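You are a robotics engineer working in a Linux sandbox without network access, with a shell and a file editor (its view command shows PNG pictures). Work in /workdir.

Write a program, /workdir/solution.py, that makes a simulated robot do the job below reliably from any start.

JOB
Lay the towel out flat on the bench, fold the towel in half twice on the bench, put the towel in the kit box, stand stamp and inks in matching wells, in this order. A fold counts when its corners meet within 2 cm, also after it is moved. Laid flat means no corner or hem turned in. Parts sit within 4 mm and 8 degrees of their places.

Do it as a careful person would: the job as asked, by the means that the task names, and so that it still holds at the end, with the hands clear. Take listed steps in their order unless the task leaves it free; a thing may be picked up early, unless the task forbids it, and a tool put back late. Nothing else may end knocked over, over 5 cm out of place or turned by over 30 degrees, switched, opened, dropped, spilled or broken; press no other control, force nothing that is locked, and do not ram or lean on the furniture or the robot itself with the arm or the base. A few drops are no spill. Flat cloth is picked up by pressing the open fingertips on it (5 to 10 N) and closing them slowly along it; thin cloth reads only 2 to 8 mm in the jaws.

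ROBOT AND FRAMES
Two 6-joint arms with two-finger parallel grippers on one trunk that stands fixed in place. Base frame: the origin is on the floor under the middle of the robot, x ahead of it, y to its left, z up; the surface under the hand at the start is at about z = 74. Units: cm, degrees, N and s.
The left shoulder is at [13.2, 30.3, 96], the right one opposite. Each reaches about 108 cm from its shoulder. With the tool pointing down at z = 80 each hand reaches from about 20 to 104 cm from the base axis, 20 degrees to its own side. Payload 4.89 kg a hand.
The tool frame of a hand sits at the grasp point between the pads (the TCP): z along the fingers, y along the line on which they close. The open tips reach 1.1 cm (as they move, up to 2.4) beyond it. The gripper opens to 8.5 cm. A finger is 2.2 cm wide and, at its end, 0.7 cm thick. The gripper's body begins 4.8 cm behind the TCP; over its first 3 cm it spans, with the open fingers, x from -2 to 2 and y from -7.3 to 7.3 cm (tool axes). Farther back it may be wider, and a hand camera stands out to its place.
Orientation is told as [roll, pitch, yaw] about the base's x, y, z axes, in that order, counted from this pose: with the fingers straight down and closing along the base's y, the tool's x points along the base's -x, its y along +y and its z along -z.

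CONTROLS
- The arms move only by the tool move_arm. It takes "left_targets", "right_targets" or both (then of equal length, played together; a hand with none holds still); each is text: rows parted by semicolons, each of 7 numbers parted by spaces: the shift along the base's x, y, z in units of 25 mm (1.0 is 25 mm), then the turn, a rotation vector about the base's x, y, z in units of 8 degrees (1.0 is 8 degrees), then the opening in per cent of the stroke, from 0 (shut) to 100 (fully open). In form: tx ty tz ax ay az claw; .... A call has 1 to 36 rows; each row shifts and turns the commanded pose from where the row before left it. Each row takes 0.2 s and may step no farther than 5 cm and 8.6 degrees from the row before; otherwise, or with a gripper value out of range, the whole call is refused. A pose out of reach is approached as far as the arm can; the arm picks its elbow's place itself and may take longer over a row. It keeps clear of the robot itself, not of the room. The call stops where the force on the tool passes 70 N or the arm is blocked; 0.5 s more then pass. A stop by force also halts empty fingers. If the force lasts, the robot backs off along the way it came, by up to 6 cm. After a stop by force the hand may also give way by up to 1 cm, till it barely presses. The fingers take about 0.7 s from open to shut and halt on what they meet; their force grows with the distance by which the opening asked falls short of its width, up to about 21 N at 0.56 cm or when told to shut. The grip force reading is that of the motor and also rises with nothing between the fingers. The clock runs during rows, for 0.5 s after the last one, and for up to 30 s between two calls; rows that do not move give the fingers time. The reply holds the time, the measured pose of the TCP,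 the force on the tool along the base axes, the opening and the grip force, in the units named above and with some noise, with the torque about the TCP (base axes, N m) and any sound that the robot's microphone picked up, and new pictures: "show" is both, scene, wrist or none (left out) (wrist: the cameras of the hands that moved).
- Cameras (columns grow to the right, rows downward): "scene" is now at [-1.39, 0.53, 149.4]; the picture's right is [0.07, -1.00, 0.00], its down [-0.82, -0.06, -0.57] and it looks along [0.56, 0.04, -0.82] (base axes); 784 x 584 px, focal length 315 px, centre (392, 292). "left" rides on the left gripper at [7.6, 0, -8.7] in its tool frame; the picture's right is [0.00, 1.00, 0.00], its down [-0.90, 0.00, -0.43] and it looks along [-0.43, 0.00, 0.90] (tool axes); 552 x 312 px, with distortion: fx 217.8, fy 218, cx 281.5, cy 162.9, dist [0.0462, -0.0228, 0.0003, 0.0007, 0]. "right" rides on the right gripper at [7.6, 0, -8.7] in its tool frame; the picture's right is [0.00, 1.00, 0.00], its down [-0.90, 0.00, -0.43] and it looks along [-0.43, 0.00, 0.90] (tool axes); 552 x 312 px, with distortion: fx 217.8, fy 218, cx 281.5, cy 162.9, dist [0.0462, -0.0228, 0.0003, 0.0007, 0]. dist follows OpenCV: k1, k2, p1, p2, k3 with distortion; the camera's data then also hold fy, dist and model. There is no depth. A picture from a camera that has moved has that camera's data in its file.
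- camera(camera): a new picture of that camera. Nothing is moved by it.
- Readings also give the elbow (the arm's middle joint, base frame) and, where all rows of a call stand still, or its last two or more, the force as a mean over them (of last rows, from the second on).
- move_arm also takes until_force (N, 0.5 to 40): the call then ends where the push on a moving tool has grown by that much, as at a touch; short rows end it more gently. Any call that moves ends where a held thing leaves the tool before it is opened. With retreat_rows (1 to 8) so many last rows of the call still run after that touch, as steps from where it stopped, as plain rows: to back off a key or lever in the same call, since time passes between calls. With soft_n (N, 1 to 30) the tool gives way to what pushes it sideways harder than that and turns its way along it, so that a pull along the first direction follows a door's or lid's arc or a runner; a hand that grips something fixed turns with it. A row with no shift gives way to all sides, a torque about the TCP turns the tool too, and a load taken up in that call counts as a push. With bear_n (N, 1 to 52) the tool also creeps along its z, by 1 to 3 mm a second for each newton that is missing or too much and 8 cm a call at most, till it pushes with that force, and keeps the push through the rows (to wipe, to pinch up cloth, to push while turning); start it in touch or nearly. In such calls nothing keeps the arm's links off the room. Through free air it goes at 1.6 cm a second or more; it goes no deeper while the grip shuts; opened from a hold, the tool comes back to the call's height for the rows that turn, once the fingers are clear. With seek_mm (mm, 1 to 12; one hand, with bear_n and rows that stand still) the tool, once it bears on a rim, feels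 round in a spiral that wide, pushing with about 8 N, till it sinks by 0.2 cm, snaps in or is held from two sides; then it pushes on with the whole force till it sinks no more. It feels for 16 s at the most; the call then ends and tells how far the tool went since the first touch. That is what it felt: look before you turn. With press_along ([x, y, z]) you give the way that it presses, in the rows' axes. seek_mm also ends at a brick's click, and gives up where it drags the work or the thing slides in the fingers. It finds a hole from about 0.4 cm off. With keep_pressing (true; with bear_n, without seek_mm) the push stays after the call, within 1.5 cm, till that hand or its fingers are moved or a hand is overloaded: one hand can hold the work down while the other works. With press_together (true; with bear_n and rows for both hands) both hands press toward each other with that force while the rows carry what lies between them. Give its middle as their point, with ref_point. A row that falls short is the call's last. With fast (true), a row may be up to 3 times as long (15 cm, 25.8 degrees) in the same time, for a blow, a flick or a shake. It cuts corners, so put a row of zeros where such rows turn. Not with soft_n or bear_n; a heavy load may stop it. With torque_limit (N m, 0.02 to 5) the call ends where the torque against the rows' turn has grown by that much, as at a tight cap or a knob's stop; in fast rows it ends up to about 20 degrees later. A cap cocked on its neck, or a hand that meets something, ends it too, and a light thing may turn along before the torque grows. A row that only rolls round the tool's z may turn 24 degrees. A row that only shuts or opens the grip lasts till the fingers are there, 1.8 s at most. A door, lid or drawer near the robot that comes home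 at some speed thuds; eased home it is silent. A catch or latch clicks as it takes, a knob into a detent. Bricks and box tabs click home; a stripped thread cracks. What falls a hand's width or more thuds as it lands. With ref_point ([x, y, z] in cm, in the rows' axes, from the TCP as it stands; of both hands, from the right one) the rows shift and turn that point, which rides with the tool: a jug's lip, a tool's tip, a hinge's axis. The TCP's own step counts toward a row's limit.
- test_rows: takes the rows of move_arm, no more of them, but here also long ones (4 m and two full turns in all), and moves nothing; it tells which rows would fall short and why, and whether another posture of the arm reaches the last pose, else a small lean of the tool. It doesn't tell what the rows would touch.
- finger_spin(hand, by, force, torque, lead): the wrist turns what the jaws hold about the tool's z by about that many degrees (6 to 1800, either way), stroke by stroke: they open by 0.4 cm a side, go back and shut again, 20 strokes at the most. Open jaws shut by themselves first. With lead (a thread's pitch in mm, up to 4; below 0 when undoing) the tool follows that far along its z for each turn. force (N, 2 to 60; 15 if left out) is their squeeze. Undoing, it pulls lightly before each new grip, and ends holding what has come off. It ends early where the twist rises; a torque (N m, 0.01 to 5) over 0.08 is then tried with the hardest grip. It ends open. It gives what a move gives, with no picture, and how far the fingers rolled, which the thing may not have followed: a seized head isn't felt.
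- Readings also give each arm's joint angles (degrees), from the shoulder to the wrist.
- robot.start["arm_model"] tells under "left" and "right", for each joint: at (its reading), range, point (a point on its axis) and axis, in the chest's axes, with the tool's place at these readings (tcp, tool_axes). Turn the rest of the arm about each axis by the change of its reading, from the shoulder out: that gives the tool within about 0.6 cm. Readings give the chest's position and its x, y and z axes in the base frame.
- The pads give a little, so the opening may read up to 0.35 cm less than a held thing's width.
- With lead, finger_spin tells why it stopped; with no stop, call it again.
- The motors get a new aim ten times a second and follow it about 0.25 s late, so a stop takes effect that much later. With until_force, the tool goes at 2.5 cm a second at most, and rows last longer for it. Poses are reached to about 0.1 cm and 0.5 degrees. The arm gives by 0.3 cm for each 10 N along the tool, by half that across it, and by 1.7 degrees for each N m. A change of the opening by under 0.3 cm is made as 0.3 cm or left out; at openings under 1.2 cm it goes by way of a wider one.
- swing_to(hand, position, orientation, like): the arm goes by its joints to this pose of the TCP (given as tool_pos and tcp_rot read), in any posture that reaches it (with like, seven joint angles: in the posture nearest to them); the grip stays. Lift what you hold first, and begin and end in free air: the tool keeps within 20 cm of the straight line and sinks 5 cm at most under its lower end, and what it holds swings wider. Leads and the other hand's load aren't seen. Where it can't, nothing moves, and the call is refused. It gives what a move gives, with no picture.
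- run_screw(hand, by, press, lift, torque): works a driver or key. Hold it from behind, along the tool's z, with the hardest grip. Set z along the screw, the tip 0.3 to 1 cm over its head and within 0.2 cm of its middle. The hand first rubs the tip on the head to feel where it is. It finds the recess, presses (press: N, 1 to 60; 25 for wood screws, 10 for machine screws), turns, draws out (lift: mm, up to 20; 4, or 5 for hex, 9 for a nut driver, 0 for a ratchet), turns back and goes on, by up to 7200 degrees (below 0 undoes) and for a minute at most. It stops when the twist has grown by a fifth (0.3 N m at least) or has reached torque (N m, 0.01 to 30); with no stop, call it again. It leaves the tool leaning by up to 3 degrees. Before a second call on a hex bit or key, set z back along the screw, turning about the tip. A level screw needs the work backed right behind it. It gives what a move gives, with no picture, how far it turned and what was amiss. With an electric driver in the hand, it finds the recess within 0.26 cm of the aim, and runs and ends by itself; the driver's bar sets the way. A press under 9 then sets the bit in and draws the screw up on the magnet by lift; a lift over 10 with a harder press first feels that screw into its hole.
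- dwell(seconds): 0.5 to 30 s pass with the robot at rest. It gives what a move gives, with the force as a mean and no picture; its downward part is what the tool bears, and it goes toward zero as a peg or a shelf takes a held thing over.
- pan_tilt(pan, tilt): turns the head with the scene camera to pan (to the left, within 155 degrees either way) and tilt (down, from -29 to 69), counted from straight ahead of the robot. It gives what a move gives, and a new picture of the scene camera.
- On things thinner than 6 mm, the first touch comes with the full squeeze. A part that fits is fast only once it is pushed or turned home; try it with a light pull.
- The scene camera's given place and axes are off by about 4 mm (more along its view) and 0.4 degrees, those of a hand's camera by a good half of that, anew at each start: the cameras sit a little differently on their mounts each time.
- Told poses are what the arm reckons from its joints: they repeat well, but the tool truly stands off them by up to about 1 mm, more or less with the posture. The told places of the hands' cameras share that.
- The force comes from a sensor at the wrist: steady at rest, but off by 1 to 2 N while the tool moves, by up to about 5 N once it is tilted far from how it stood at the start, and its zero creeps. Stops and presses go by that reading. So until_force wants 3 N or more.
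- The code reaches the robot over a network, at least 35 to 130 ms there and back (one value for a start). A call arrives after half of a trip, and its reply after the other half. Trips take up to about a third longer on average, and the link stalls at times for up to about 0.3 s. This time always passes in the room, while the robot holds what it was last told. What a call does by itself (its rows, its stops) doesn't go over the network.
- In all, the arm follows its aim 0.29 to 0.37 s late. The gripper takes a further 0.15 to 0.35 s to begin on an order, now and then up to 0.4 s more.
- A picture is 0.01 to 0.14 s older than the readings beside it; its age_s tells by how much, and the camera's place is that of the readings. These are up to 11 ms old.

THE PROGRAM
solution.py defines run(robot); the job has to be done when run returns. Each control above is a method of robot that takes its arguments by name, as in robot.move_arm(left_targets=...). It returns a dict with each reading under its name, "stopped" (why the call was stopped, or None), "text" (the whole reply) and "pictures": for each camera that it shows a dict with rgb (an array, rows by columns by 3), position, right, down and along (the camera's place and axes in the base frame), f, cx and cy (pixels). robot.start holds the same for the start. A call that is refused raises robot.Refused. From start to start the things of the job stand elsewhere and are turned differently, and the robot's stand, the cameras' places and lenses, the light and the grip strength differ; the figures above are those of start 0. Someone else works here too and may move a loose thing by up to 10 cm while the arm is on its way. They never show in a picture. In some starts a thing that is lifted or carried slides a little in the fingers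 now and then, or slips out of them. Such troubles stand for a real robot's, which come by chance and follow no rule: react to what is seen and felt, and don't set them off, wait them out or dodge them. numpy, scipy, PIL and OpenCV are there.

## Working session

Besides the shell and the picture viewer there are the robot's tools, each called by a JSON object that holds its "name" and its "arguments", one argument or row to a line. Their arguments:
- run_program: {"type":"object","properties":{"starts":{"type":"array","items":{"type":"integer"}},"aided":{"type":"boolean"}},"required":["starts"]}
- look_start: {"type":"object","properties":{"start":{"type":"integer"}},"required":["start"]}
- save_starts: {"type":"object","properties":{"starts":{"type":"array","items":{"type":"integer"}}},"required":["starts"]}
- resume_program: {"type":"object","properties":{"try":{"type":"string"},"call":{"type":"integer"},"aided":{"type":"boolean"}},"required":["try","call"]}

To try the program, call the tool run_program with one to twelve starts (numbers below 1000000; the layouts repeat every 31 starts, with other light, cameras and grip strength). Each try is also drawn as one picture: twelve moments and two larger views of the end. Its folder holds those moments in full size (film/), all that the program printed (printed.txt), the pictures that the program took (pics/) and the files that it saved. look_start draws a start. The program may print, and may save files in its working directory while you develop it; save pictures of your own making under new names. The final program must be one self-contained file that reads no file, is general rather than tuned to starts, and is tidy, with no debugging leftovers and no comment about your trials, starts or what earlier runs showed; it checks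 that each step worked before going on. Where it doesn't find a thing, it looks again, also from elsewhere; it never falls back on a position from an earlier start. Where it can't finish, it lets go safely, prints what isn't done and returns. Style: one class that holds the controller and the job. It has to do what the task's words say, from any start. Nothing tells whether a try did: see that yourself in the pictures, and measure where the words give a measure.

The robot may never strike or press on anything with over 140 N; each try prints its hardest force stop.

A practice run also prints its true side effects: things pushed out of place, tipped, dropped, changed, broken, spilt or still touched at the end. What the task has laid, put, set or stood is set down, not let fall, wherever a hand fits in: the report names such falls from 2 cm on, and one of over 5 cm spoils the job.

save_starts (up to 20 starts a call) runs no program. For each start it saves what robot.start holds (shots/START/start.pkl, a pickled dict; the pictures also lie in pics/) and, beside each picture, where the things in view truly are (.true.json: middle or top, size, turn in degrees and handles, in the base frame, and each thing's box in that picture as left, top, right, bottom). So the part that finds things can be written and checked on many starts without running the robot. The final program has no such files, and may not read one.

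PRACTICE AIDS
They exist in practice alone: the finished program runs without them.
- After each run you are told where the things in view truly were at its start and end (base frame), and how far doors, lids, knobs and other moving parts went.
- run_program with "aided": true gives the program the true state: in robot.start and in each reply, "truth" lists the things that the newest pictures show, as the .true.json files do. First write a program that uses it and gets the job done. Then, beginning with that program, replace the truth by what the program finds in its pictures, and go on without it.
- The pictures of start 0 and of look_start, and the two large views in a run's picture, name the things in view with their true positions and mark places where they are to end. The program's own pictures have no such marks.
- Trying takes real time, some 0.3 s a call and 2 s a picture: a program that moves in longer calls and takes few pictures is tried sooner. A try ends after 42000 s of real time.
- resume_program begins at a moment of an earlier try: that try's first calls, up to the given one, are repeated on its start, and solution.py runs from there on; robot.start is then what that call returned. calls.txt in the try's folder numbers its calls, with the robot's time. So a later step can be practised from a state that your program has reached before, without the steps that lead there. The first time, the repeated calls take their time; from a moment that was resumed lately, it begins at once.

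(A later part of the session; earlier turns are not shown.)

```bash
cd /workdir; cat src/50_towel_hold.py
```

```text
    # ------------------------------------------------------------------ handling cloth

    def plan_grips(self, tips, bite=BITES[0], held=None):
        """The best way to pinch a tip with each of these hands, beside those `held`; or None."""
        options = {hand: list(self.grips_on(hand, tip, bite)) for hand, tip in tips.items()}
        options.update({hand: [grip] for hand, grip in (held or {}).items()})
        return self.cheapest(options, bite + 0.8)

    def grips_on(self, hand, tip, bite):
        """The ways to pinch a tip that leave the wrist free to turn it as far as planned.

        One finger stands on the cloth and the other sweeps the tip toward it.
        """
        now, hem = self.pose(hand)[3], tip.hem
        for swing in (0, 15, -15, 30, -30, 42, -42):
            out = self.toward(self.heading(tip.out) + swing)
            across, turns, slant = self.leftward(out), np.zeros(2), 0.0
            if hem:
                slant = np.clip(np.degrees(np.arcsin(SIDE[hand] * out @ hem.left)), 0, 60)
                turns += hem.turn + self.wrap(self.heading(hem.out) - self.heading(out))
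                turns[1] += hem.way * SIDE[hand] * slant
            inset = 2.2 * np.sin(np.radians(swing)) * min(abs(swing) / 45, 1)
            middle = tip.point + inset * across - (bite - 0.8) / 2 * out
            for pose in self.stances(hand, middle, out, 2.0, bite + 0.8):
                twist = abs(self.posture(hand, pose).twist + turns).max()
                if twist < WRIST_RANGE:
                    cost = (abs(swing) / 30 + (np.hypot(*pose[4:6]) / 30) ** 2 + twist / 600
                            + abs(pose[3] - now) / 900)
                    yield SimpleNamespace(pose=pose, out=out, bite=bite, cost=cost, tip=tip, slant=slant,
                                          hung_yaw=pose[3] + turns[0], last_yaw=pose[3] + turns[1])

    def was_laid(self, tip):
        return any(self.gap(tip.point, place) < 6.5 for place in self.laid)

    def stances(self, hand, middle, out, roll, opening, ways=(1,)):
        """The poses that set both fingertips on the bench round a point, one further `out`.

        They lean across the jaws, away from the arm's base (way 1) or toward it (way -1).
        """
        feet = middle + np.outer((-1, 0, 1), (opening / 2 + 0.4) * out)
        if self.footing(feet) < 1.7:
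            return
        outward = self.leftward(out)
        outward *= np.sign(outward @ (middle - self.arms[hand].base[:2]))
        for yaw, way in product(self.heading(out) + np.array([-90, 90]), ways):
            lean, across = 0 if way > 0 else 7, way * outward
            while lean < MAX_LEAN:
                heel = min(lean / 12, 1.0) * across
                pose = self.at(middle + heel, BENCH_Z, yaw, lean * across - roll * out)
                easy = self.comfortable(hand, self.shifted(pose, z=BENCH_Z + 2))
                if easy and self.headroom(pose, opening) > 0.5:
                    yield self.unwound(hand, pose)
                lean += 7 if easy or way < 0 or not lean else 2

    def close_up(self, grips):
        """For each hand, a closer look at the tip that it is about to pinch."""
        poses = {hand: self.viewpoint(hand, grip.tip.point - grip.tip.out, 22, [grip.pose[3]])
                 for hand, grip in grips.items()}
        self.travel(poses, over=BENCH_Z + 8, opening=STROKE)
        return {hand: self.same_tip(self.silhouette([self.picture(hand)], grip.tip.point, 13, 0.07),
                                    grip.tip) for hand, grip in grips.items()}

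    def same_tip(self, shape, tip, within=4.0):
        """A tip seen before, moved to where a closer view shows it."""
        tips = [other for other in (self.tips_of(shape) if shape else [])
                if self.gap(other.point, tip.point) < within and other.out @ tip.out > 0.2]
        if not tips:
            raise RuntimeError("the towel is not where it was")
        same = min(tips, key=lambda other: other.blunt + self.gap(other.point, tip.point) / 3)
        return self.changed(tip, point=same.point, out=tip.out if same.out @ tip.out > 0.85 else same.out)

    def pinch(self, grips, thickness=0.0):
        """Press the open fingertips on the cloth and shut them, the inner one staying in place."""
        self.touch_down({hand: grip.pose for hand, grip in grips.items()},
                        {hand: grip.bite + 0.8 for hand, grip in grips.items()})
        force, rows = (10, 10) if thickness else (8, 7)
        self.stroke({hand: grip.out for hand, grip in grips.items()}, 0.0, force, (4, rows, 3),
                    thickness)
        self.lift(grips, 1.5, step=1.0)

    def touch_down(self, poses, openings):
        """Bring the hands over these poses and lower each until its fingertips rest there."""
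        self.opening.update(openings)
        self.travel({hand: self.shifted(pose, z=BENCH_Z + 2.8) for hand, pose in poses.items()},
                    over=BENCH_Z + 9)
        self.settle(poses)

    def settle(self, poses):
        for hand, pose in poses.items():
            self.move({hand: [self.shifted(pose, z=BENCH_Z - 1.2)]}, step=0.4, ease=1, until_force=3.5)

    def stroke(self, ways, opening, force, timing, thickness=0.0):
        """Bear on the cloth and move the jaws, one finger staying put and one going its way.

        `timing` counts the rows before, during and after the jaws' motion.
        """
        before, during, after = timing
        rows = {}
        for hand, way in ways.items():
            widths = np.linspace(self.opening[hand], opening, during + 1)
            widths = np.pad(widths, (before, after), "edge")
            shifts = widths / 2 - 0.005 * (-1) ** np.arange(len(widths))
            sinking = self.shortening(np.maximum(widths, widths[0]))
            changes = np.column_stack([np.outer(shifts, way), -sinking, 0 * widths,
                                       -np.outer(self.roll_over(thickness, widths), way)])
            rows[hand] = self.rows_along(hand, self.pose(hand) + changes - changes[0])
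            rows[hand][:, 6] = 100 * widths[1:] / STROKE
            self.opening[hand] = opening
        self.send(rows, bear_n=force)

    @staticmethod
    def roll_over(step, opening):
        """The roll that sets the outer fingertip lower than the inner one by this step."""
        return np.minimum(np.degrees(step / (opening + 0.7)), 16 * abs(step))

    @staticmethod
    def shortening(opening):
        """How far the fingertips draw back as the jaws open."""
        return 1.3 * (np.maximum(opening, 0) / STROKE) ** 2.5

    def lift(self, hands, by, **options):
        return self.move({hand: [self.raised(self.pose(hand), by)] for hand in hands}, **options)

    def holding(self):
        return [hand for hand in HANDS if self.opening[hand] == 0 and self.width(hand) > 0.06]

    def carry(self, paths, **options):
        """A move with cloth in the hands, which must still be there afterwards."""
        self.go(paths, **options)
        if set(paths) - set(self.holding()):
            raise RuntimeError("the towel slipped from a hand")

    def laying_pose(self, hand, point, z, yaw, out):
        """A pose for setting an edge down with the fingers sloping along the cloth."""
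        other, now = OTHER[hand], self.posture(hand, self.pose(hand)).twist
        beside = self.shifted(self.risen(other, z), point - self.pose(hand)[:2], z)
        for slope in (35, 28, 20, 10, 0):
            pose = self.leaned(hand, self.at(point, z, yaw, -slope * out))
            twist = now + self.wrap(self.posture(hand, pose).twist - now)
            excess = twist - np.clip(twist, -WRIST_RANGE, WRIST_RANGE)
            pose[3] -= excess
            if (abs(excess) < 12 and not self.posture(hand, pose).cramped
                    and not self.overhang(hand, self.shifted(pose, 2.5 * out))
                    and self.room_between({hand: pose, other: beside}) > ARM_GAP
                    and min(self.headroom(self.shifted(pose, by), 1.6) for by in (0, 2 * out)) > 0.7):
                break
        return pose

    def release(self, outs, draw=3.5):
        """Open the hands and draw them out from under the cloth."""
        self.set_jaws(outs, 1.6)
        poses = {hand: self.pose(hand) for hand in outs}
        self.move({hand: [self.shifted(pose, (draw - 1) * outs[hand], pose[2] + 0.5),
                          self.shifted(pose, draw * outs[hand], pose[2] + 3),
                          self.at(pose[:2] + draw * outs[hand], BENCH_Z + 8, pose[3])]
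                   for hand, pose in poses.items()}, step=2.5)
        self.shake_off(outs)

    def release_corners(self, hem, ahead):
        """Let go of two laid corners; one whose tip is doubled under is left standing."""
        outs = {hand: self.toward(self.pose(hand)[3] + 90) for hand in HANDS}
        outs = {hand: hem.way * np.sign(out @ ahead) * out for hand, out in outs.items()}
        self.laid = [self.pose(hand)[:2] + 1.3 * outs[hand] for hand in HANDS]
        tucked = [hand for hand in HANDS if self.width(hand) > DOUBLED and hem.way == hem.side]
        if tucked:
            self.move({hand: [self.at(self.pose(hand)[:2] + 0.7 * outs[hand], BENCH_Z + 0.5,
                                      self.pose(hand)[3])] for hand in tucked})
        self.release({hand: out * (hand not in tucked) for hand, out in outs.items()})

    def shake_off(self, hands):
        """Open wide before rising, so that no cloth stays draped on a finger."""
        self.set_jaws(hands, STROKE)
        self.lift(hands, 5)

    def put_down(self):
        """Lower whatever cloth is held onto a free part of the bench and take the hands away."""
        hands = self.holding()
        if len(hands) == 2 and self.pose("right")[2] > BENCH_Z + 20:
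            self.set_jaws([hands.pop()], STROKE)
        paths = {hand: [self.shifted(self.pose(hand), z=BENCH_Z + 3)] for hand in hands}
        if len(hands) == 1 and self.pose(hands[0])[2] > BENCH_Z + 20:
            pose, points = self.pose(hands[0]), self.bench.grid.points[..., :2]
            cost = np.linalg.norm(points - pose[:2], axis=2)
            cost += 9 * np.maximum(14 - np.minimum(self.bench.clear, self.bench.inside), 0)
            for hand in {"left", *hands}:
                cost += 9 * np.maximum(np.linalg.norm(points - self.arms[hand].base[:2], axis=2) - 90, 0)
            above = self.at(points.reshape(-1, 2)[cost.argmin()], BENCH_Z + 50, pose[3])
            paths = {hands[0]: [above, self.shifted(above, z=BENCH_Z + 4)]}
            self.towel_near = above[:2]
            self.make_way(hands[0], paths[hands[0]])
        if hands:
            self.move(paths, step=3.0, ease=6)
        self.set_jaws(HANDS, 3.0)
        self.move({hand: [self.risen(hand, BENCH_Z + 8)] for hand in HANDS})
        self.shake_off(HANDS)

    # ------------------------------------------------------------------ laying the towel flat

    def lay_flat(self):
        """Work on the towel until its outline is the whole rectangle, and give that outline.

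        What is folded on top is scooped outward; what is tucked under comes on top when the
        towel is turned over.
        """
        areas, tolerance = [], 0.95
        for _ in range(30):
            try:
                shape = self.find_towel()
                if self.lies_open(shape):
                    shape, flat = self.smooth_out(shape, tolerance)
                    if flat:
                        return shape
                    tolerance = min(tolerance + 0.05, 1.3)
                areas.append(shape.area)
                stuck = len(areas) > 4 and max(areas[-4:]) < 1.03 * max(areas[:-4])
                pairs = [] if stuck and shape.area < 0.9 * TOWEL_AREA else self.likely_pairs(shape)
                if (pairs and pairs[0].doubt < 3 and not self.best_pair(pairs[:1])
                        and any(self.tug(shape, tip) for tip in pairs[0].ends)):
                    continue
                grips = self.best_pair(pairs)
                if grips:
                    self.spread(grips)
                else:
                    areas = []
                    self.draw_out(shape)
            except RuntimeError:
                self.put_down()
        raise RuntimeError("the towel would not lie flat")

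    def lies_open(self, shape):
        sides, corners = self.misfit(shape, TOWEL_SHORT, TOWEL_LONG)
        return sides < 3.6 and corners < 4.2

    def draw_out(self, shape):
        """Take the likeliest corner in the left hand and trail the towel out from it."""
        def cost(grip):
            return (grip.tip.angle / 30 + 0.3 * grip.cost + 2 * self.misses_at(grip.tip)
                    - self.gap(grip.tip.point, shape.centre) / 8)

        grips = [grip for tip in self.tips_of(shape) if self.clearance(tip.point) > 1.5
                 for grip in self.grips_on("left", tip, BITES[0])]
        if grips:
            self.take({"left": min(grips, key=cost)}, (3.4, 4.2, 5.4))
            self.trail()
        else:
            self.fetch(shape)

    def fetch(self, shape):
        """Take the towel by its middle and set it down where its corners can be got at."""
        grips = [SimpleNamespace(hand=hand, pose=pose, out=out, bite=6.0)
                 for hand in HANDS for out in self.toward(np.arange(0, 180, 30)).T
                 for pose in self.stances(hand, shape.centre, out, 0.0, 6.8)]
        grip = min(grips, key=lambda grip: np.hypot(*grip.pose[4:6]) + abs(grip.pose[3]) / 30, default=None)
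        if grip is None:
            raise RuntimeError("the towel is out of reach")
        self.pinch({grip.hand: grip})
        self.lift([grip.hand], 45, step=3.0)
        self.put_down()

    def misses_at(self, tip):
        return sum(self.gap(tip.point, point) < 3 for point in self.misses)

    def take(self, grips, bites=BITES):
        """Look closely and pinch, again where a hand gets no firm hold.  Gives the grips made."""
        held = {}
        for bite in bites:
            self.misses += [grip.tip.point for hand, grip in grips.items() if hand not in held]
            tips = self.close_up({hand: grip for hand, grip in grips.items() if hand not in held})
            grips = self.plan_grips(tips, bite, held) or self.plan_grips(
                {hand: self.changed(tip, point=tip.point - tip.out) for hand, tip in tips.items()}, bite, held)
            if grips is None:
                self.misses += 3 * [tip.point for tip in tips.values()]
                break
            self.pinch({hand: grips[hand] for hand in tips})
            held = {hand: grip for hand, grip in grips.items() if self.width(hand) > FIRM}
            if len(held) == len(grips):
                self.misses = []
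                return grips
            self.release({hand: grip.out for hand, grip in grips.items() if hand not in held})
        raise RuntimeError("a corner could not be pinched")

    def trail(self):
        """Let the towel hang from the left hand, then lay it in a line toward the right one."""
        def merit(line):
            spans = {hand: np.linalg.norm(line - arm.base[:2], axis=1)
                     for hand, arm in self.arms.items()}
            room = np.minimum(self.clearance(line), self.on_bench(line) + 1) - TRAIL_WIDTHS
            return 0.25 * self.gap(line[0], line[-1]) + min(
                2, room.min(), 90 - spans["left"][0], 95 - spans["left"][-1], 95 - spans["right"][-1])

        heads = [self.on_site(ahead, left) for ahead in (-9, -4, 1, 6) for left in (-29, -25, -21)]
        ways = [length * self.toward(self.site.angle + turn)
                for turn in (90, 80, 100, 70, 110, 60, 50) for length in (57, 52, 46)]
        tail, *_, head = max((np.linspace(head + way, head, len(TRAIL_WIDTHS))
                              for way in ways for head in heads), key=merit)
        start = self.pose("left")
        yaw = start[3] + np.clip(self.wrap(self.heading(head - tail) + 90 - start[3], 180), -60, 60)
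        yaw = np.clip(yaw, -130, 110)
        high = BENCH_Z + TOWEL_DIAGONAL + 8
        rise = [self.shifted(start, z=high), self.at(tail, high, yaw), self.at(tail, high - 8, yaw)]
        self.make_way("left", rise + [self.at(head, BENCH_Z + 1.5, yaw)])
        self.carry({"left": rise}, step=4.0, ease=6)
        self.carry({"left": [self.at(head, BENCH_Z + 1.5, yaw)]}, step=3.0, ease=5)
        self.release({"left": self.unit(head - tail)})
        self.towel_near, self.laid = self.site.centre, [head]

    def plan_pair(self, tips, way):
        """Grips on the two ends of what may be a hem, to lay it near or far; or None."""
        left = self.unit(tips["left"].point - tips["right"].point)
        ahead = -self.leftward(left)
        side = FAR if (tips["left"].out + tips["right"].out) @ ahead > 0 else NEAR
        hem = SimpleNamespace(left=left, out=side * ahead, side=side, way=way,
                              turn=self.wrap(self.heading(self.site.left) - self.heading(left)))
        return self.plan_grips({hand: self.changed(tip, hem=hem) for hand, tip in tips.items()})

    def doubt(self, shape, first, second):
        """How unlikely two tips are to be the ends of a long hem or, less useful, of a diagonal."""
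        span, share = self.gap(first.point, second.point), shape.area / TOWEL_AREA
        beside = (shape.outline - first.point) @ self.leftward(self.unit(second.point - first.point))
        as_hem = (max(TOWEL_LONG - 4 - span, 3 * (span - TOWEL_LONG - 0.5), 0) / 4
                  + max(min(beside.max(), -beside.min()) - 3, 0) / (16 if share > 0.5 else 6)
                  + 1.6 * (0.7 - self.runs_with_weave(shape, first.point, second.point))
                  + 2 * (share < 0.33))
        as_diagonal = 1.7 + 2 * (share > 0.5) + max(TOWEL_DIAGONAL - 7 - span, 0) / 4
        return min(as_hem, as_diagonal) + sum(0.8 * tip.blunt + 0.2 * self.misses_at(tip)
                                              for tip in (first, second))

    def likely_pairs(self, shape):
        """Pairs of tips to spread the towel by, the most promising first; rather not those just laid."""
        pairs, wide_open = [], shape.area > 0.65 * TOWEL_AREA
        for ends in combinations([tip for tip in self.tips_of(shape) if tip.angle < 147], 2):
            first, second = (tip.point for tip in ends)
            if (self.gap(first, second) > TOWEL_SHORT + 3
                    or wide_open and abs((first - second) @ self.site.left) > TOWEL_SHORT - 2):
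                nearness = (shape.centre - (first + second) / 2) @ self.site.ahead
                doubt = self.doubt(shape, *ends) + wide_open * nearness / 20
                pairs.append(SimpleNamespace(ends=ends, doubt=doubt + 1.5 * all(map(self.was_laid, ends))))
        return sorted(pairs, key=lambda pair: pair.doubt)

    def best_pair(self, pairs):
        """Grips on the most promising pair of tips that the hands can take; or None."""
        best, least = None, 4.5
        for pair in pairs:
            for left, right in permutations(pair.ends):
                if pair.doubt > least or self.unit(left.point - right.point) @ self.site.left < -0.2:
                    continue
                grips = self.plan_pair({"left": left, "right": right}, NEAR)
                if grips:
                    cost = pair.doubt + 0.1 * sum(grip.cost for grip in grips.values())
                    if cost < least:
                        best, least = grips, cost
        return best

    def tug(self, shape, tip):
        """Draw a tip toward the site if no hand has room or reach for it.  True if that was done."""
        reach = min(self.gap(tip.point, arm.base) for arm in self.arms.values())
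        if (self.elbow_room(tip.point + tip.out) > 3 and reach < 95) or self.misses_at(tip) > 1:
            return False
        self.misses.append(tip.point)
        way = self.unit(self.site.centre - tip.point)
        for depth, share, hand in product((13, 9), (0.0, 0.5, 1.0), HANDS):
            track = tip.point + depth * self.unit((1 - share) * way - share * tip.out) + np.outer((0, 6), way)
            if (cv2.pointPolygonTest(np.float32(shape.outline), tuple(track[0]), True) > 3
                    and self.elbow_room(track).min() > 3 and self.shove({hand: track})):
                return True
        return False

    def tauten(self, most, shares):
        """Draw the hands apart until the cloth pulls.  Gives the span at which it is just taut."""
        across = (self.pose("left") - self.pose("right"))[:2]
        extra = most * self.unit(across) - across
        self.move({hand: [self.shifted(self.pose(hand), SIDE[hand] * share * extra)]
                   for hand, share in shares.items()},
                  step=0.4 * max(shares.values()) ** 1.5, ease=1, until_force=3)
        return self.gap(*map(self.pose, HANDS)) - 1.2

    def spread(self, grips):
        """Hang the towel from two corners, pull it taut, and lay it on the site."""
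        grips = self.take(grips)
        hem, starts = grips["left"].tip.hem, {hand: self.pose(hand) for hand in HANDS}
        span = self.gap(*starts.values()) - 1.5
        aside, paths = min(span - TOWEL_LONG + 5, 0) / 2, {}
        for hand, grip in grips.items():
            hung = self.at(self.on_site(0, aside + SIDE[hand] * span / 2), BENCH_Z, grip.hung_yaw)
            paths[hand] = self.arc(starts[hand], hung, ((0.2, 20), (1, TOWEL_SHORT + 4)))
        self.carry(paths, step=3.5, ease=6)
        span = self.tauten(TOWEL_DIAGONAL, {"left": 1.0, "right": 0.0})
        if self.holding() == ["left"] or (span < TOWEL_SHORT and len(self.holding()) == 2):
            self.set_jaws(["right"], STROKE)
            self.trail()
            return
        berth = self.berth(grips, span)
        self.fling(grips, span, berth)
        for hand, grip in grips.items():
            places = berth.middle + SIDE[hand] * np.outer(np.arange(span / 2, 12, -0.5), berth.left)
            out = -self.toward(self.heading(berth.ahead) - SIDE[hand] * grip.slant)
            place = next((place for place in places if self.elbow_room(place + 3 * out) > 2.6), places[-1])
            last = self.laying_pose(hand, place, BENCH_Z + 1.0, grip.last_yaw + berth.turn, out)
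            paths[hand] = self.arc(self.pose(hand), last, ((0.89, 3.0), (1, 1.0)))
        self.carry(paths, step=2.5, ease=3)
        self.release_corners(hem, berth.ahead)
        self.towel_near = self.site.centre
        if span < TOWEL_LONG and hem.side == FAR:
            self.iron([SimpleNamespace(point=place, size=1.0, out=self.unit(SIDE[hand] * berth.left - berth.ahead))
                       for hand, place in zip(HANDS, self.laid)])

    def berth(self, grips, span):
        """Where to lay the line between the hands: a hem on the site, a diagonal where it has room."""
        def placed(drop, turn=0, ahead=0, left=0):
            angle = self.site.angle + turn
            return SimpleNamespace(middle=self.on_site(ahead, left) + (PAD_SHORT - drop) * self.toward(angle),
                                   ahead=self.toward(angle), left=self.toward(angle + 90), turn=turn, drop=drop)

        def trouble(berth):
            margins = []
            for hand, grip in grips.items():
                tips = berth.middle + [SIDE[hand] * (span / 2 + 2.5) * berth.left,
                                       SIDE[hand] * 9 * berth.left + berth.drop * berth.ahead]
                twist = self.posture(hand, self.at(tips[0], BENCH_Z, 0.0)).twist + grip.last_yaw + berth.turn
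                margins += [*self.elbow_room(tips) - 4, (WRIST_RANGE - abs(twist)) / 2,
                            *0.6 * (102 - np.linalg.norm(tips - self.arms[hand].base[:2], axis=1))]
            return np.exp(-0.6 * np.array(margins)).sum() + abs(berth.turn) / 60

        if span < TOWEL_LONG:
            return placed(TOWEL_SHORT - 2.2)
        return min((placed(TOWEL_AREA / TOWEL_DIAGONAL, *change)
                    for change in product(range(-28, 15, 7), range(-6, 10, 3), range(-6, 10, 3))), key=trouble)

    def fling(self, grips, span, berth):
        """Swing the hanging towel out and back down, so that its free hem lands trailing."""
        reach = min(berth.drop + 6.5, self.bench.depth - 8 - berth.middle @ self.bench.back)
        paths = {}
        for hand, grip in grips.items():
            place = berth.middle + reach * berth.ahead + SIDE[hand] * (span - 0.6) / 2 * berth.left
            farthest = self.allowed(hand, self.at(place, BENCH_Z + berth.drop + 4.3, grip.hung_yaw + berth.turn))
            paths[hand] = [self.raised(self.shifted(farthest, ahead * berth.ahead), up) for ahead, up in FLING]
        self.carry({hand: path[:1] for hand, path in paths.items()}, step=3.0, ease=5)
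        self.play({hand: self.pose(hand) + path[1:] - path[0] for hand, path in paths.items()},
                  [1] * (len(FLING) - 1), fast=True)
```

```bash
cd /workdir; cat src/40_towel_see.py; cat dev/gaps.py; cat dev/harness.py
```

```text
    # ------------------------------------------------------------------ seeing the towel

    def cloth_layers(self, picture):
        """The picture repainted in three layers: what is not wood, what surely is, and the stripes."""
        rgb = cv2.GaussianBlur(picture.rgb, (0, 0), 0.9)
        warmth = self.warmth(rgb)
        calm = cv2.GaussianBlur(warmth, (0, 0), 1.0)
        wood = ndimage.binary_erosion(calm > WOOD_WARMTH - 0.11)
        seeds = np.int32(wood + 2 * ndimage.binary_erosion(calm < WOOD_WARMTH - 0.28))
        relief = np.dstack([100 + 350 * warmth, 120 * np.log(rgb[..., 2] + 30) - 430, 0 * warmth])
        labels = cv2.watershed(np.uint8(np.clip(relief, 0, 255)), seeds)[1:-1, 1:-1]
        cloth = np.pad((labels == 2) + 0.5 * (labels < 0), 1, mode="edge")
        layers = np.float32(np.dstack([cloth, wood, np.log(picture.rgb[..., 0] + 10)]))
        return self.changed(picture, rgb=layers)

    def silhouette(self, pictures, near, half, cell):
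        """The towel's outline from above, and where it runs out of sight; None if it isn't seen."""
        grid = self.grid_around(near, half, cell, BENCH_Z + 0.25)
        inside = self.on_bench(grid.points)
        cloth, weights, weave = 0.0, 0.0, 0.0
        for picture in pictures:
            layers, valid = self.sample(self.cloth_layers(picture), grid.points)
            top = np.uint8(inside > 3.5)
            wood = cv2.findNonZero(np.uint8(valid & (layers[..., 1] > 0.5) & (inside > -4)))
            if wood is not None:
                cv2.fillConvexPoly(top, cv2.convexHull(wood), 1)
            ray = grid.points - picture.position
            weight = valid * ray[..., 2] ** 4 / (ray ** 2).sum(axis=2) ** 4
            cloth += weight * layers[..., 0] * top
            weights += weight
            weave += weight * self.weave_of(layers, cell)
        mask = ndimage.binary_fill_holes(self.largest(self.tidied(cloth > 0.5 * weights, 1, 1)))
        area = mask.sum() * cell ** 2
        if area < 0.7 * half:
            return None
        contour = max(cv2.findContours(np.uint8(mask), cv2.RETR_EXTERNAL, cv2.CHAIN_APPROX_NONE)[0],
                      key=len)[:, 0, ::-1]
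        outline = self.evened(grid.origin + cell * contour)
        unseen = np.pad(weights[1:-1, 1:-1] == 0, 1, constant_values=True)
        unseen = np.float32(ndimage.binary_dilation(unseen, iterations=4))
        return SimpleNamespace(outline=outline, cut=self.read(grid, unseen, outline) > 0, area=area,
                               centre=grid.points[mask][:, :2].mean(axis=0), grid=grid,
                               pictures=pictures,
                               weave=ndimage.gaussian_filter(weave, 1.5 / cell))

    def weave_of(self, layers, cell):
        """Which way the stripes run, as complex numbers whose phase is four times their angle."""
        slope = np.dstack(np.gradient(cv2.GaussianBlur(layers[..., 2], (0, 0), 0.2 / cell))) @ [1, 1j]
        within = cv2.erode(np.uint8(layers[..., 0] > 0.5), self.disc(round(0.9 / cell)))
        return within * abs(slope) * np.exp(4j * np.angle(slope))

    def runs_with_weave(self, shape, start, end):
        """Near 1 if the stripes beside a line follow it all the way, as by an uncovered hem."""
        line, aside = np.linspace(start, end, 24)[3:-3], self.leftward(self.unit(end - start))
        weave = self.read(shape.grid, shape.weave, [line + 2.5 * aside, line - 2.5 * aside])
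        agreement = weave * np.exp(-4j * np.radians(self.heading(end - start)))
        return float((agreement.real / (abs(weave) + 0.03 * abs(weave).max() + 1e-30)).mean(axis=1).max())

    @staticmethod
    def evened(contour):
        """A closed contour, smoothed, running anticlockwise in even steps."""
        if cv2.contourArea(np.float32(contour), oriented=True) < 0:
            contour = contour[::-1]
        contour = ndimage.gaussian_filter1d(contour, 1.0, axis=0, mode="wrap")
        contour = np.vstack([contour, contour[0]])
        way = np.concatenate([[0], np.cumsum(np.linalg.norm(np.diff(contour, axis=0), axis=1))])
        steps = np.arange(0, way[-1], OUTLINE_STEP)
        return np.column_stack([np.interp(steps, way, column) for column in contour.T])

    def tips_of(self, shape):
        """The points of an outline, each with its outward way and how like a corner it is."""
        def arms(length):
            count = round(length / OUTLINE_STEP)
            return (self.unit(np.roll(shape.outline, sign * count, axis=0) - shape.outline)
                    for sign in (1, -1))

        def angles(length):
            back, on = arms(length)
            return np.degrees(np.arctan2(*back.T[::-1]) - np.arctan2(*on.T[::-1])) % 360

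        angle = (angles(1.4) + angles(3.0)) / 2
        out = self.unit(np.subtract(*arms(3.0)) @ [[0, 1], [-1, 0]])
        span = round(5 / OUTLINE_STEP)
        peaks = ((angle == ndimage.minimum_filter1d(angle, span, mode="wrap")) & (angle < 160)
                 & ~ndimage.maximum_filter1d(shape.cut, span, mode="wrap"))
        return [SimpleNamespace(point=shape.outline[i], out=out[i], angle=angle[i], hem=None,
                                blunt=np.clip((0.6 * angle[i] + 0.4 * wide - 100) / 25, 0, 3))
                for i, wide in zip(np.flatnonzero(peaks), angles(8.0)[peaks])]

    def look_at(self, target, distance, yaws=(-90, 0, 90)):
        """A picture of a place on the bench, by the left hand unless that is far from it."""
        spans = {hand: self.gap(target, self.arms[hand].base) for hand in HANDS}
        hand = "left" if 30 < spans["left"] < max(85, spans["right"] + 8) else "right"
        self.travel({hand: self.viewpoint(hand, target, distance, yaws)}, opening=STROKE)
        return self.picture(hand)

    def find_towel(self, distance=52):
        """The whole outline of the towel, from as many pictures as that takes."""
        near = self.towel_near
        for _ in range(2):
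            pictures, target = [], near + [0.0, (distance - 36) / 2]
            for _ in range(4):
                pictures.append(self.look_at(target, distance))
                shape = self.silhouette(pictures, near, 55, 0.15)
                if shape is None or shape.cut.sum() < 4:
                    break
                hidden = shape.outline[shape.cut]
                worst = max(hidden, key=lambda p: min(self.gap(p, one.position) for one in pictures))
                target = 0.7 * worst + 0.3 * shape.centre
            if shape is not None:
                self.towel_near = shape.centre
                return shape
            near = self.map_room().towel
        raise RuntimeError("the towel was not found")

    def overhead(self, hand, point, yaw):
        """The pose whose camera stands straight above a point, or as nearly as the arm allows."""
        outward = self.unit(point - self.arms[hand].base[:2])
        for strain in range(50):
            pose = self.at(point, 0.0, yaw, 3 * min(strain, 12) * outward)
            pose[:3] = np.append(point - max(strain - 12, 0) * outward, BENCH_Z + 25)
            pose[:3] -= self.turn_of(pose).apply(CAMERA_MOUNT)
            if self.posture(hand, pose).spare > 1.2:
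                break
        return pose

    def scan(self, shape):
        """An outline seen anew from above its corners, where raised cloth can't hide a gap."""
        pictures, hands_at = [], self.pose("left")[:2] + self.pose("right")[:2]
        for pair in sorted(self.corners_of(shape).values(),
                           key=lambda pair: self.gap(pair["left"].point + pair["right"].point, hands_at)):
            self.travel({hand: self.overhead(hand, corner.point + corner.aside, self.site.angle - 90 * SIDE[hand])
                         for hand, corner in pair.items()}, opening=STROKE)
            pictures += map(self.picture, HANDS)
        seen = self.silhouette(pictures, shape.centre, 40, 0.1)
        if seen and not seen.cut.any():
            return seen
        shape = self.find_towel()
        return self.silhouette(pictures + shape.pictures, shape.centre, 40, 0.1) or shape

    def box_round(self, shape):
        """The rectangle along an outline's sides, anticlockwise from far left, and its flaws."""
        outline = shape.outline
        rough = self.evened_corners(cv2.boxPoints(cv2.minAreaRect(np.float32(outline))))
        sides = []
        for start, end in zip(rough, np.roll(rough, -1, axis=0)):
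            along = self.unit(end - start)
            way, depth = ((outline - start) @ np.column_stack([along, self.leftward(along)])).T
            own = outline[(way > 3) & (way < self.gap(start, end) - 3) & (depth < depth.max() / 2)]
            if len(own) < 10:
                return None
            sides.append(cv2.fitLine(np.float32(own), cv2.DIST_HUBER, 0.2, 0.01, 0.01).reshape(2, 2))
        corners = np.array([self.crossing(sides[i - 1], sides[i]) for i in range(4)])
        far_left = (corners - shape.centre) @ (self.site.ahead + self.site.left)
        corners = np.roll(corners, -far_left.argmax(), axis=0)
        strays = [cv2.pointPolygonTest(np.float32(corners), tuple(point), True) for point in outline]
        return SimpleNamespace(
            corners=corners, sides=np.linalg.norm(np.roll(corners, -1, axis=0) - corners, axis=1),
            missing=np.array([np.linalg.norm(outline - corner, axis=1).min() for corner in corners]),
            stray=np.abs(strays).max())

    @staticmethod
    def evened_corners(corners):
        return corners if cv2.contourArea(corners, oriented=True) > 0 else corners[::-1]

    @staticmethod
    def crossing(first, second):
        """Where two lines, each a direction and a point, meet."""
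        way = np.linalg.lstsq(np.column_stack([first[0], -second[0]]), second[1] - first[1],
                              rcond=None)[0]
        return np.array(first[1] + way[0] * first[0], float)

    def corners_of(self, shape):
        """The corners of the rectangle round an outline, as tips by side and by hand."""
        box, corners = self.box_round(shape), {NEAR: {}, FAR: {}}
        if box is None:
            raise RuntimeError("the towel has lost its shape")
        for rank, (side, hand) in enumerate(((FAR, "left"), (NEAR, "left"),
                                             (NEAR, "right"), (FAR, "right"))):
            before, point, after = box.corners[(rank + np.arange(-1, 2)) % 4]
            aside, ahead = self.unit(point - np.roll([before, after], rank, axis=0))
            corners[side][hand] = SimpleNamespace(point=point, aside=aside, ahead=ahead,
                                                  out=self.unit(aside + ahead), hem=None,
                                                  size=box.missing[rank])
        return corners

    def misfit(self, shape, deep, wide):
        """How far an outline is from a rectangle of this size on the site: in sides, in corners."""
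        box = self.box_round(shape)
        if box is None:
            return np.inf, np.inf
        return abs(box.sides - [deep, wide, deep, wide]).max(), max(box.stray, box.missing.max())


Dev.phase=''; STRIP_TOLERANCE=PAD_TOLERANCE=9; Dev.inner=None
F_=lambda v:' '.join('%4.1f'%x for x in v)
def C_(j): return np.array(j.truth['towel']['own_corners'])
def K_(j,tag):
    if 'towel' not in j.truth: return
    k=C_(j); p=j.plan; c=p.crease
    if j.phase=='f1':
        w=j.toward(p.berth.heading); A=np.array([[*w,0],[*j.leftward(w),0],[0,0,1]]); D=(k[::-1]-k)[j.inner]; s=str(r1(D@A.T)).replace(' ',''); D=D[None]
    else:
        k=k[j.order]; D=k[:,None]-k[None]; m=(j.pose('left')+j.pose('right'))/2
        if tag=='hang': u=j.unit((j.pose('left')-m)[:2]); q=np.c_[m[2]-k[:,2],abs((k[:,:2]-m[:2])@u)+8.6]
        else:
            o,w=(c.middle,j.toward(c.heading)) if tag in('pin','start') else (p.berth.end,j.toward(p.berth.heading)); q=abs((k[:,:2]-o)@np.c_[w,j.leftward(w)])+[0,8.6]
        d=q-q.mean(0); s='r %s t %s at %s'%(F_(d@[.81,.59]),F_(d@[-.59,.81]),F_(q.mean(0)))+(' z '+F_(k[:,2]-74.1) if tag!='hang' else '')
    log('>> K',j.phase+'.'+tag,j.n,s,'| %.1f/%.1f'%(np.linalg.norm(D[...,:2],axis=2).max(),np.linalg.norm(D,axis=2).max()),'| top',round(j.truth['towel']['top_z']-74,1),'w',*[j.width(h) for h in HANDS])
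def around(name,pre=None,post=None):
    f=getattr(Dev,name)
    def wrapper(self,*a,**k):
        if pre: pre(self,*a)
        r=f(self,*a,**k)
        if post: post(self,r,*a)
        return r
    setattr(Dev,name,wrapper)
I_=lambda v:str(np.round(v).astype(int).tolist()).replace(' ','')
def _pick(j,p,grasp):
    c=p.crease; j.phase={1:'f1',2:'f2',4:'bx'}[c.layers]; j.plan=p; j.leg=0; H=p.holds
    log('>> PLAN %s>%s c%.1f sense %d/%d span %.1f drop %.1f'%(r1([*c.middle,c.heading]),I_([*p.berth.end,p.berth.heading]),p.cost,p.sense,c.sense,c.span,c.drop),*[I_([H[0][h].turn,H[0][h].lean,H[-1][h].lean,H[-1][h].tilt]) for h in HANDS])
    if 'towel' in j.truth:
        j.picture('scene'); under=(C_(j)[:,:2]-c.middle)@j.toward(c.heading)*p.sense>0
        if c.layers==1: j.inner=under
        if c.layers==2: j.order=[int(np.argmax((j.inner==i)&(under==b))) for i,b in((0,1),(1,1),(1,0),(0,0))]; K_(j,'start')
around('pick_up',_pick,lambda j,*a:j.phase!='f1' and K_(j,'pin'))
def _post(j,*a):
    if j.phase in('f2','bx') and j.leg==0: K_(j,'hang')
    j.leg=1
around('carry',None,_post)
def _seen(j,s,*a):
    K_(j,'see'); b=j.box_round(s); j.keep('shape%03d'%j.n,dict(tag=j.phase,outline=s.outline,cut=s.cut,truth=j.truth.get('towel'),end=j.plan.berth.end,heading=j.plan.berth.heading))
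    if b: log('>> V',j.phase,j.n,'sides',F_(b.sides),'miss',F_(b.missing),'stray %.1f'%b.stray,'area %.0f'%s.area,'cut',s.cut.sum(),*(['depth %.1f'%j.depth_in_bay(s.outline).min()] if j.phase=='bx' else []))
around('inspect',None,_seen)
def folds(j,shape):
    j.call('pan_tilt',pan=j.heading(j.site.centre+j.box.centre),tilt=48.)
    j.box_towel(j.fold_across(j.fold_lengthwise(shape))); log('>> BOXED',j.n,round(j.state['time']))

import builtins, pickle, time, sys, traceback
np.set_printoptions(precision=1, suppress=True, linewidth=200)
def log(*a):
    with open('log.txt','a') as f: builtins.print(*a,file=f)
def r1(v): return np.round(np.asarray(v,float),1).tolist()
class Dev(KitJob):
    def __init__(self, robot):
        super().__init__(robot); self.n=0; self.truth={}; self.t0=time.time(); self.note(robot.start,'start')
    def note(self,r,control):
        for t in r.get('truth') or []: self.truth[t['name']+('_top' if 'top' in t else '')]=t
        with open('states.pkl','ab') as f: pickle.dump((self.n,control,{k:v for k,v in self.state.items() if k not in('pictures','truth')},dict(self.truth),dict(self.mount_error)),f)
    limit=1000
    def call(self, control, **kw):
        if self.state['time']-self.robot.start['time']>self.limit: raise TimeoutError('late')
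        names=[f.name for f in traceback.extract_stack()[:-1] if f.name not in('call','send','move','go','run','<module>','<dictcomp>','<listcomp>','picture','wrapper') and hasattr(self,f.name)]
        try: r=super().call(control,**kw)
        except self.robot.Refused as e:
            log('REFUSED',control,'/'.join(names),str(e)[:200]); raise
        self.n+=1; self.note(r,control); s=self.state
        hands=[h for h in HANDS if h+'_targets' in kw]
        log(f"{self.n} t{s['time']:.0f} r{time.time()-self.t0:.0f}",'/'.join(names[-3:]),kw.get('camera',''),*[f"{h[0]}{r1(self.pose(h))} F{r1(s[h+'_force'])} w{s[h+'_grip_width']}".replace(', ',',') for h in hands],(r.get('stopped') or '')[:90] if hands else '')
        if 'seek_mm' in kw: log('   ',[l for l in r['text'].split('\n') if 'touch' in l or 'felt' in l or 'drag' in l])
        if getattr(self,'watch',None) and hands: t=self.truth[self.watch]; log('      ',t['centre'],t['yaw'],t['tilt'],self.truth['kit box']['centre'],self.truth['kit box']['yaw'],np.round(self.pose('right'),2).tolist(),s['right_torque'])
        return r
    def tw(self,tag=''):
        t=self.truth.get('towel')
        if t: log('   TOWEL',tag,str(t['own_corners']).replace(', ',','),t['lies_open'],t['top_z'])
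    def keep(self,name,obj):
        pickle.dump(obj,open(name+'.pkl','wb'))
def guarded(f):
    def run(robot):
        j=Dev(robot)
        try: f(j)
        except Exception: log(traceback.format_exc()); print('EXC',traceback.format_exc().split(chr(10))[-2][-90:])
    return run
def traced(name):
    f=getattr(KitJob,name)
    def wrapper(self,*a,**k):
        self.keep('ctx%03d'%self.n,{x:v for x,v in vars(self).items() if x in('bench','box','parts','site','towel_near','mount_error','done','laid','wood_seen')}) if name in('find_towel',) else None
        n0=self.n
        try: r=f(self,*a,**k)
        except RuntimeError as e: log('>>',name,'FAILED at',self.n,str(e)[:90]); raise
        if name in('find_towel','scan'):
            b=self.box_round(r); t=self.truth.get('towel',{})
            if b and t and r.area>1400:
                K=np.array(t['own_corners']); W=self.unit(np.roll(b.corners,-1,0)-b.corners); o=[]
                for i,c in enumerate(b.corners):
                    k=K[np.linalg.norm(K[:,:2]-c,axis=1).argmin()]; o.append(r1([(k[:2]-c)@W[i],-(k[:2]-c)@W[i-1],k[2]-74.1,b.missing[i]]))
                log('>> CORN',name,self.n,str(o).replace(' ',''))
            log('>> SEEN',self.n,'area',round(r.area/16.27),'true',t.get('lies_open'),*([b.sides,b.missing,round(b.stray,1)] if b else []),'Z',*([np.array(t['own_corners'])[:,2]-74.1,np.linalg.norm(np.diff(np.array(t['own_corners']+t['own_corners'][:1])[:,:2],axis=0),axis=1)] if t else []))
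            self.draw(r,f'v{self.n:03d}')
        elif name=='pinch':
            K=np.array(self.truth['towel']['own_corners']) if 'towel' in self.truth else np.zeros((1,3)); out=[]
            for h,g in a[0].items():
                d=K-self.pose(h)[:3]; i=np.linalg.norm(d,axis=1).argmin()
                out+=[h[0],'w',self.width(h),'c%d'%i,np.array([d[i,:2]@g.out,d[i,:2]@self.leftward(g.out),d[i,2]]),'lean',round(np.hypot(*g.pose[4:6])),'sl',round(getattr(g,'slant',0)),'sw',round(self.wrap(self.heading(g.out)-self.heading(getattr(g,'tip',g).out)))]
            log('>> pinch',self.n,*out)
        elif name in('release','put_down'): self.tw()
        if name=='iron_at': log('>> SCOOP',n0,self.n,*[f"{h[0]} {r1(f.flaw.point)} {round(self.heading(f.out))} {f.flaw.size:.1f}".replace(', ',',') for h,f in a[0].items()],'passes',None)
        if name=='spread': log('>> spread',self.n,'side',a[0]['left'].tip.hem.side,'way',a[0]['left'].tip.hem.way)
        if name=='tauten': log('>> span',round(r,1))
        if name in('trail','put_down','slide'): log('>>',name,'done',self.n)
        return r
    setattr(Dev,name,wrapper)
for name in('find_towel','pinch','release','spread','draw_out','trail','put_down','slide','iron_at','scan','tauten'): traced(name)
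def _sil(self,pictures,*a):
    self.last=pictures; return KitJob.silhouette(self,pictures,*a)
def _draw(self,shape,name):
    g=self.grid_around(shape.centre,36,0.2,74.25); W=0; I=0
    for p in self.last:
        rgb,v=self.sample(p,g.points); ray=g.points-p.position; w=(v*(ray[...,2]**2/(ray**2).sum(2))**16)[...,None]; W=W+w; I=I+w*rgb
    im=np.clip(I/(W+1e-30),0,255).astype(np.uint8)[::-1,::-1,::-1].copy()
    px=lambda p:tuple(int(round(v)) for v in (len(im)-1-(np.asarray(p)[:2]-g.origin)/g.cell)[::-1])
    for p,c in zip(shape.outline[::4],shape.cut[::4]): cv2.circle(im,px(p),0,(0,0,255) if c else (0,255,0))
    for t in self.tips_of(shape):
        if t.angle<140: cv2.putText(im,str(round(t.angle)),px(t.point+3*t.out+[-1,2]),0,.35,(0,0,160))
    for i,c in enumerate(self.truth.get('towel',{}).get('own_corners',[])): cv2.circle(im,px(c),3,(255,0,255))
    cv2.putText(im,name,(3,12),0,.45,(0,0,0)); cv2.imwrite(name+'.png',im)
Dev.silhouette=_sil; Dev.draw=_draw
def resumed(f):
    """for resume_program: finds the earlier try by its start state and restores the job's memory"""
    def run(robot):
        import zlib,base64
        saved=pickle.loads(zlib.decompress(base64.b64decode(SAVED)))
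        key=min(saved,key=lambda k:abs(saved[k][0]['time']-robot.start['time'])*0.05+np.linalg.norm(np.subtract(saved[k][0]['left_tool_pos'],robot.start['left_tool_pos']))+np.linalg.norm(np.subtract(saved[k][0]['right_tool_pos'],robot.start['right_tool_pos'])))
        st,ctx=saved[key]
        robot.start.setdefault('arm_model',st['arm_model'])
        for k,v in st.items(): robot.start.setdefault(k,v)
        j=Dev(robot); vars(j).update(ctx); j.key=key; log('>> resumed',key)
        j.bench.grid=j.grid(ROOM,0.5,BENCH_Z); j.bench.inside=np.minimum(np.float32(j.bench.inside),j.bench.grid.points[...,0]-20); j.bench.clear=np.float32(j.bench.clear)
        for h in HANDS:
            if j.width(h)<1: j.opening[h]=0.0
        try: f(j)
        except Exception: log(traceback.format_exc()); print('EXC',traceback.format_exc().split(chr(10))[-2][-90:])
    return run
def gaps(j,tag):
    if 'towel' not in j.truth: return
    K=np.array(j.truth['towel']['own_corners']); d=lambda a,b:round(float(np.linalg.norm(K[a]-K[b])),1)
    A=np.array([[*j.site.ahead,0],[*j.site.left,0],[0,0,1]]); low=K[:,2].argmin()
    log('>> GAP',tag,j.n,'03/12',d(0,3),d(1,2),*(['01/23',d(0,1),d(2,3),'02/13',d(0,2),d(1,3),str(r1((K-[*K[low,:2],74.1])@A.T)).replace(' ','')] if d(0,1)<25 else [r1(A@(K[0]-K[3])),r1(A@(K[1]-K[2]))]),'top',round(j.truth['towel']['top_z']-74,1))
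```

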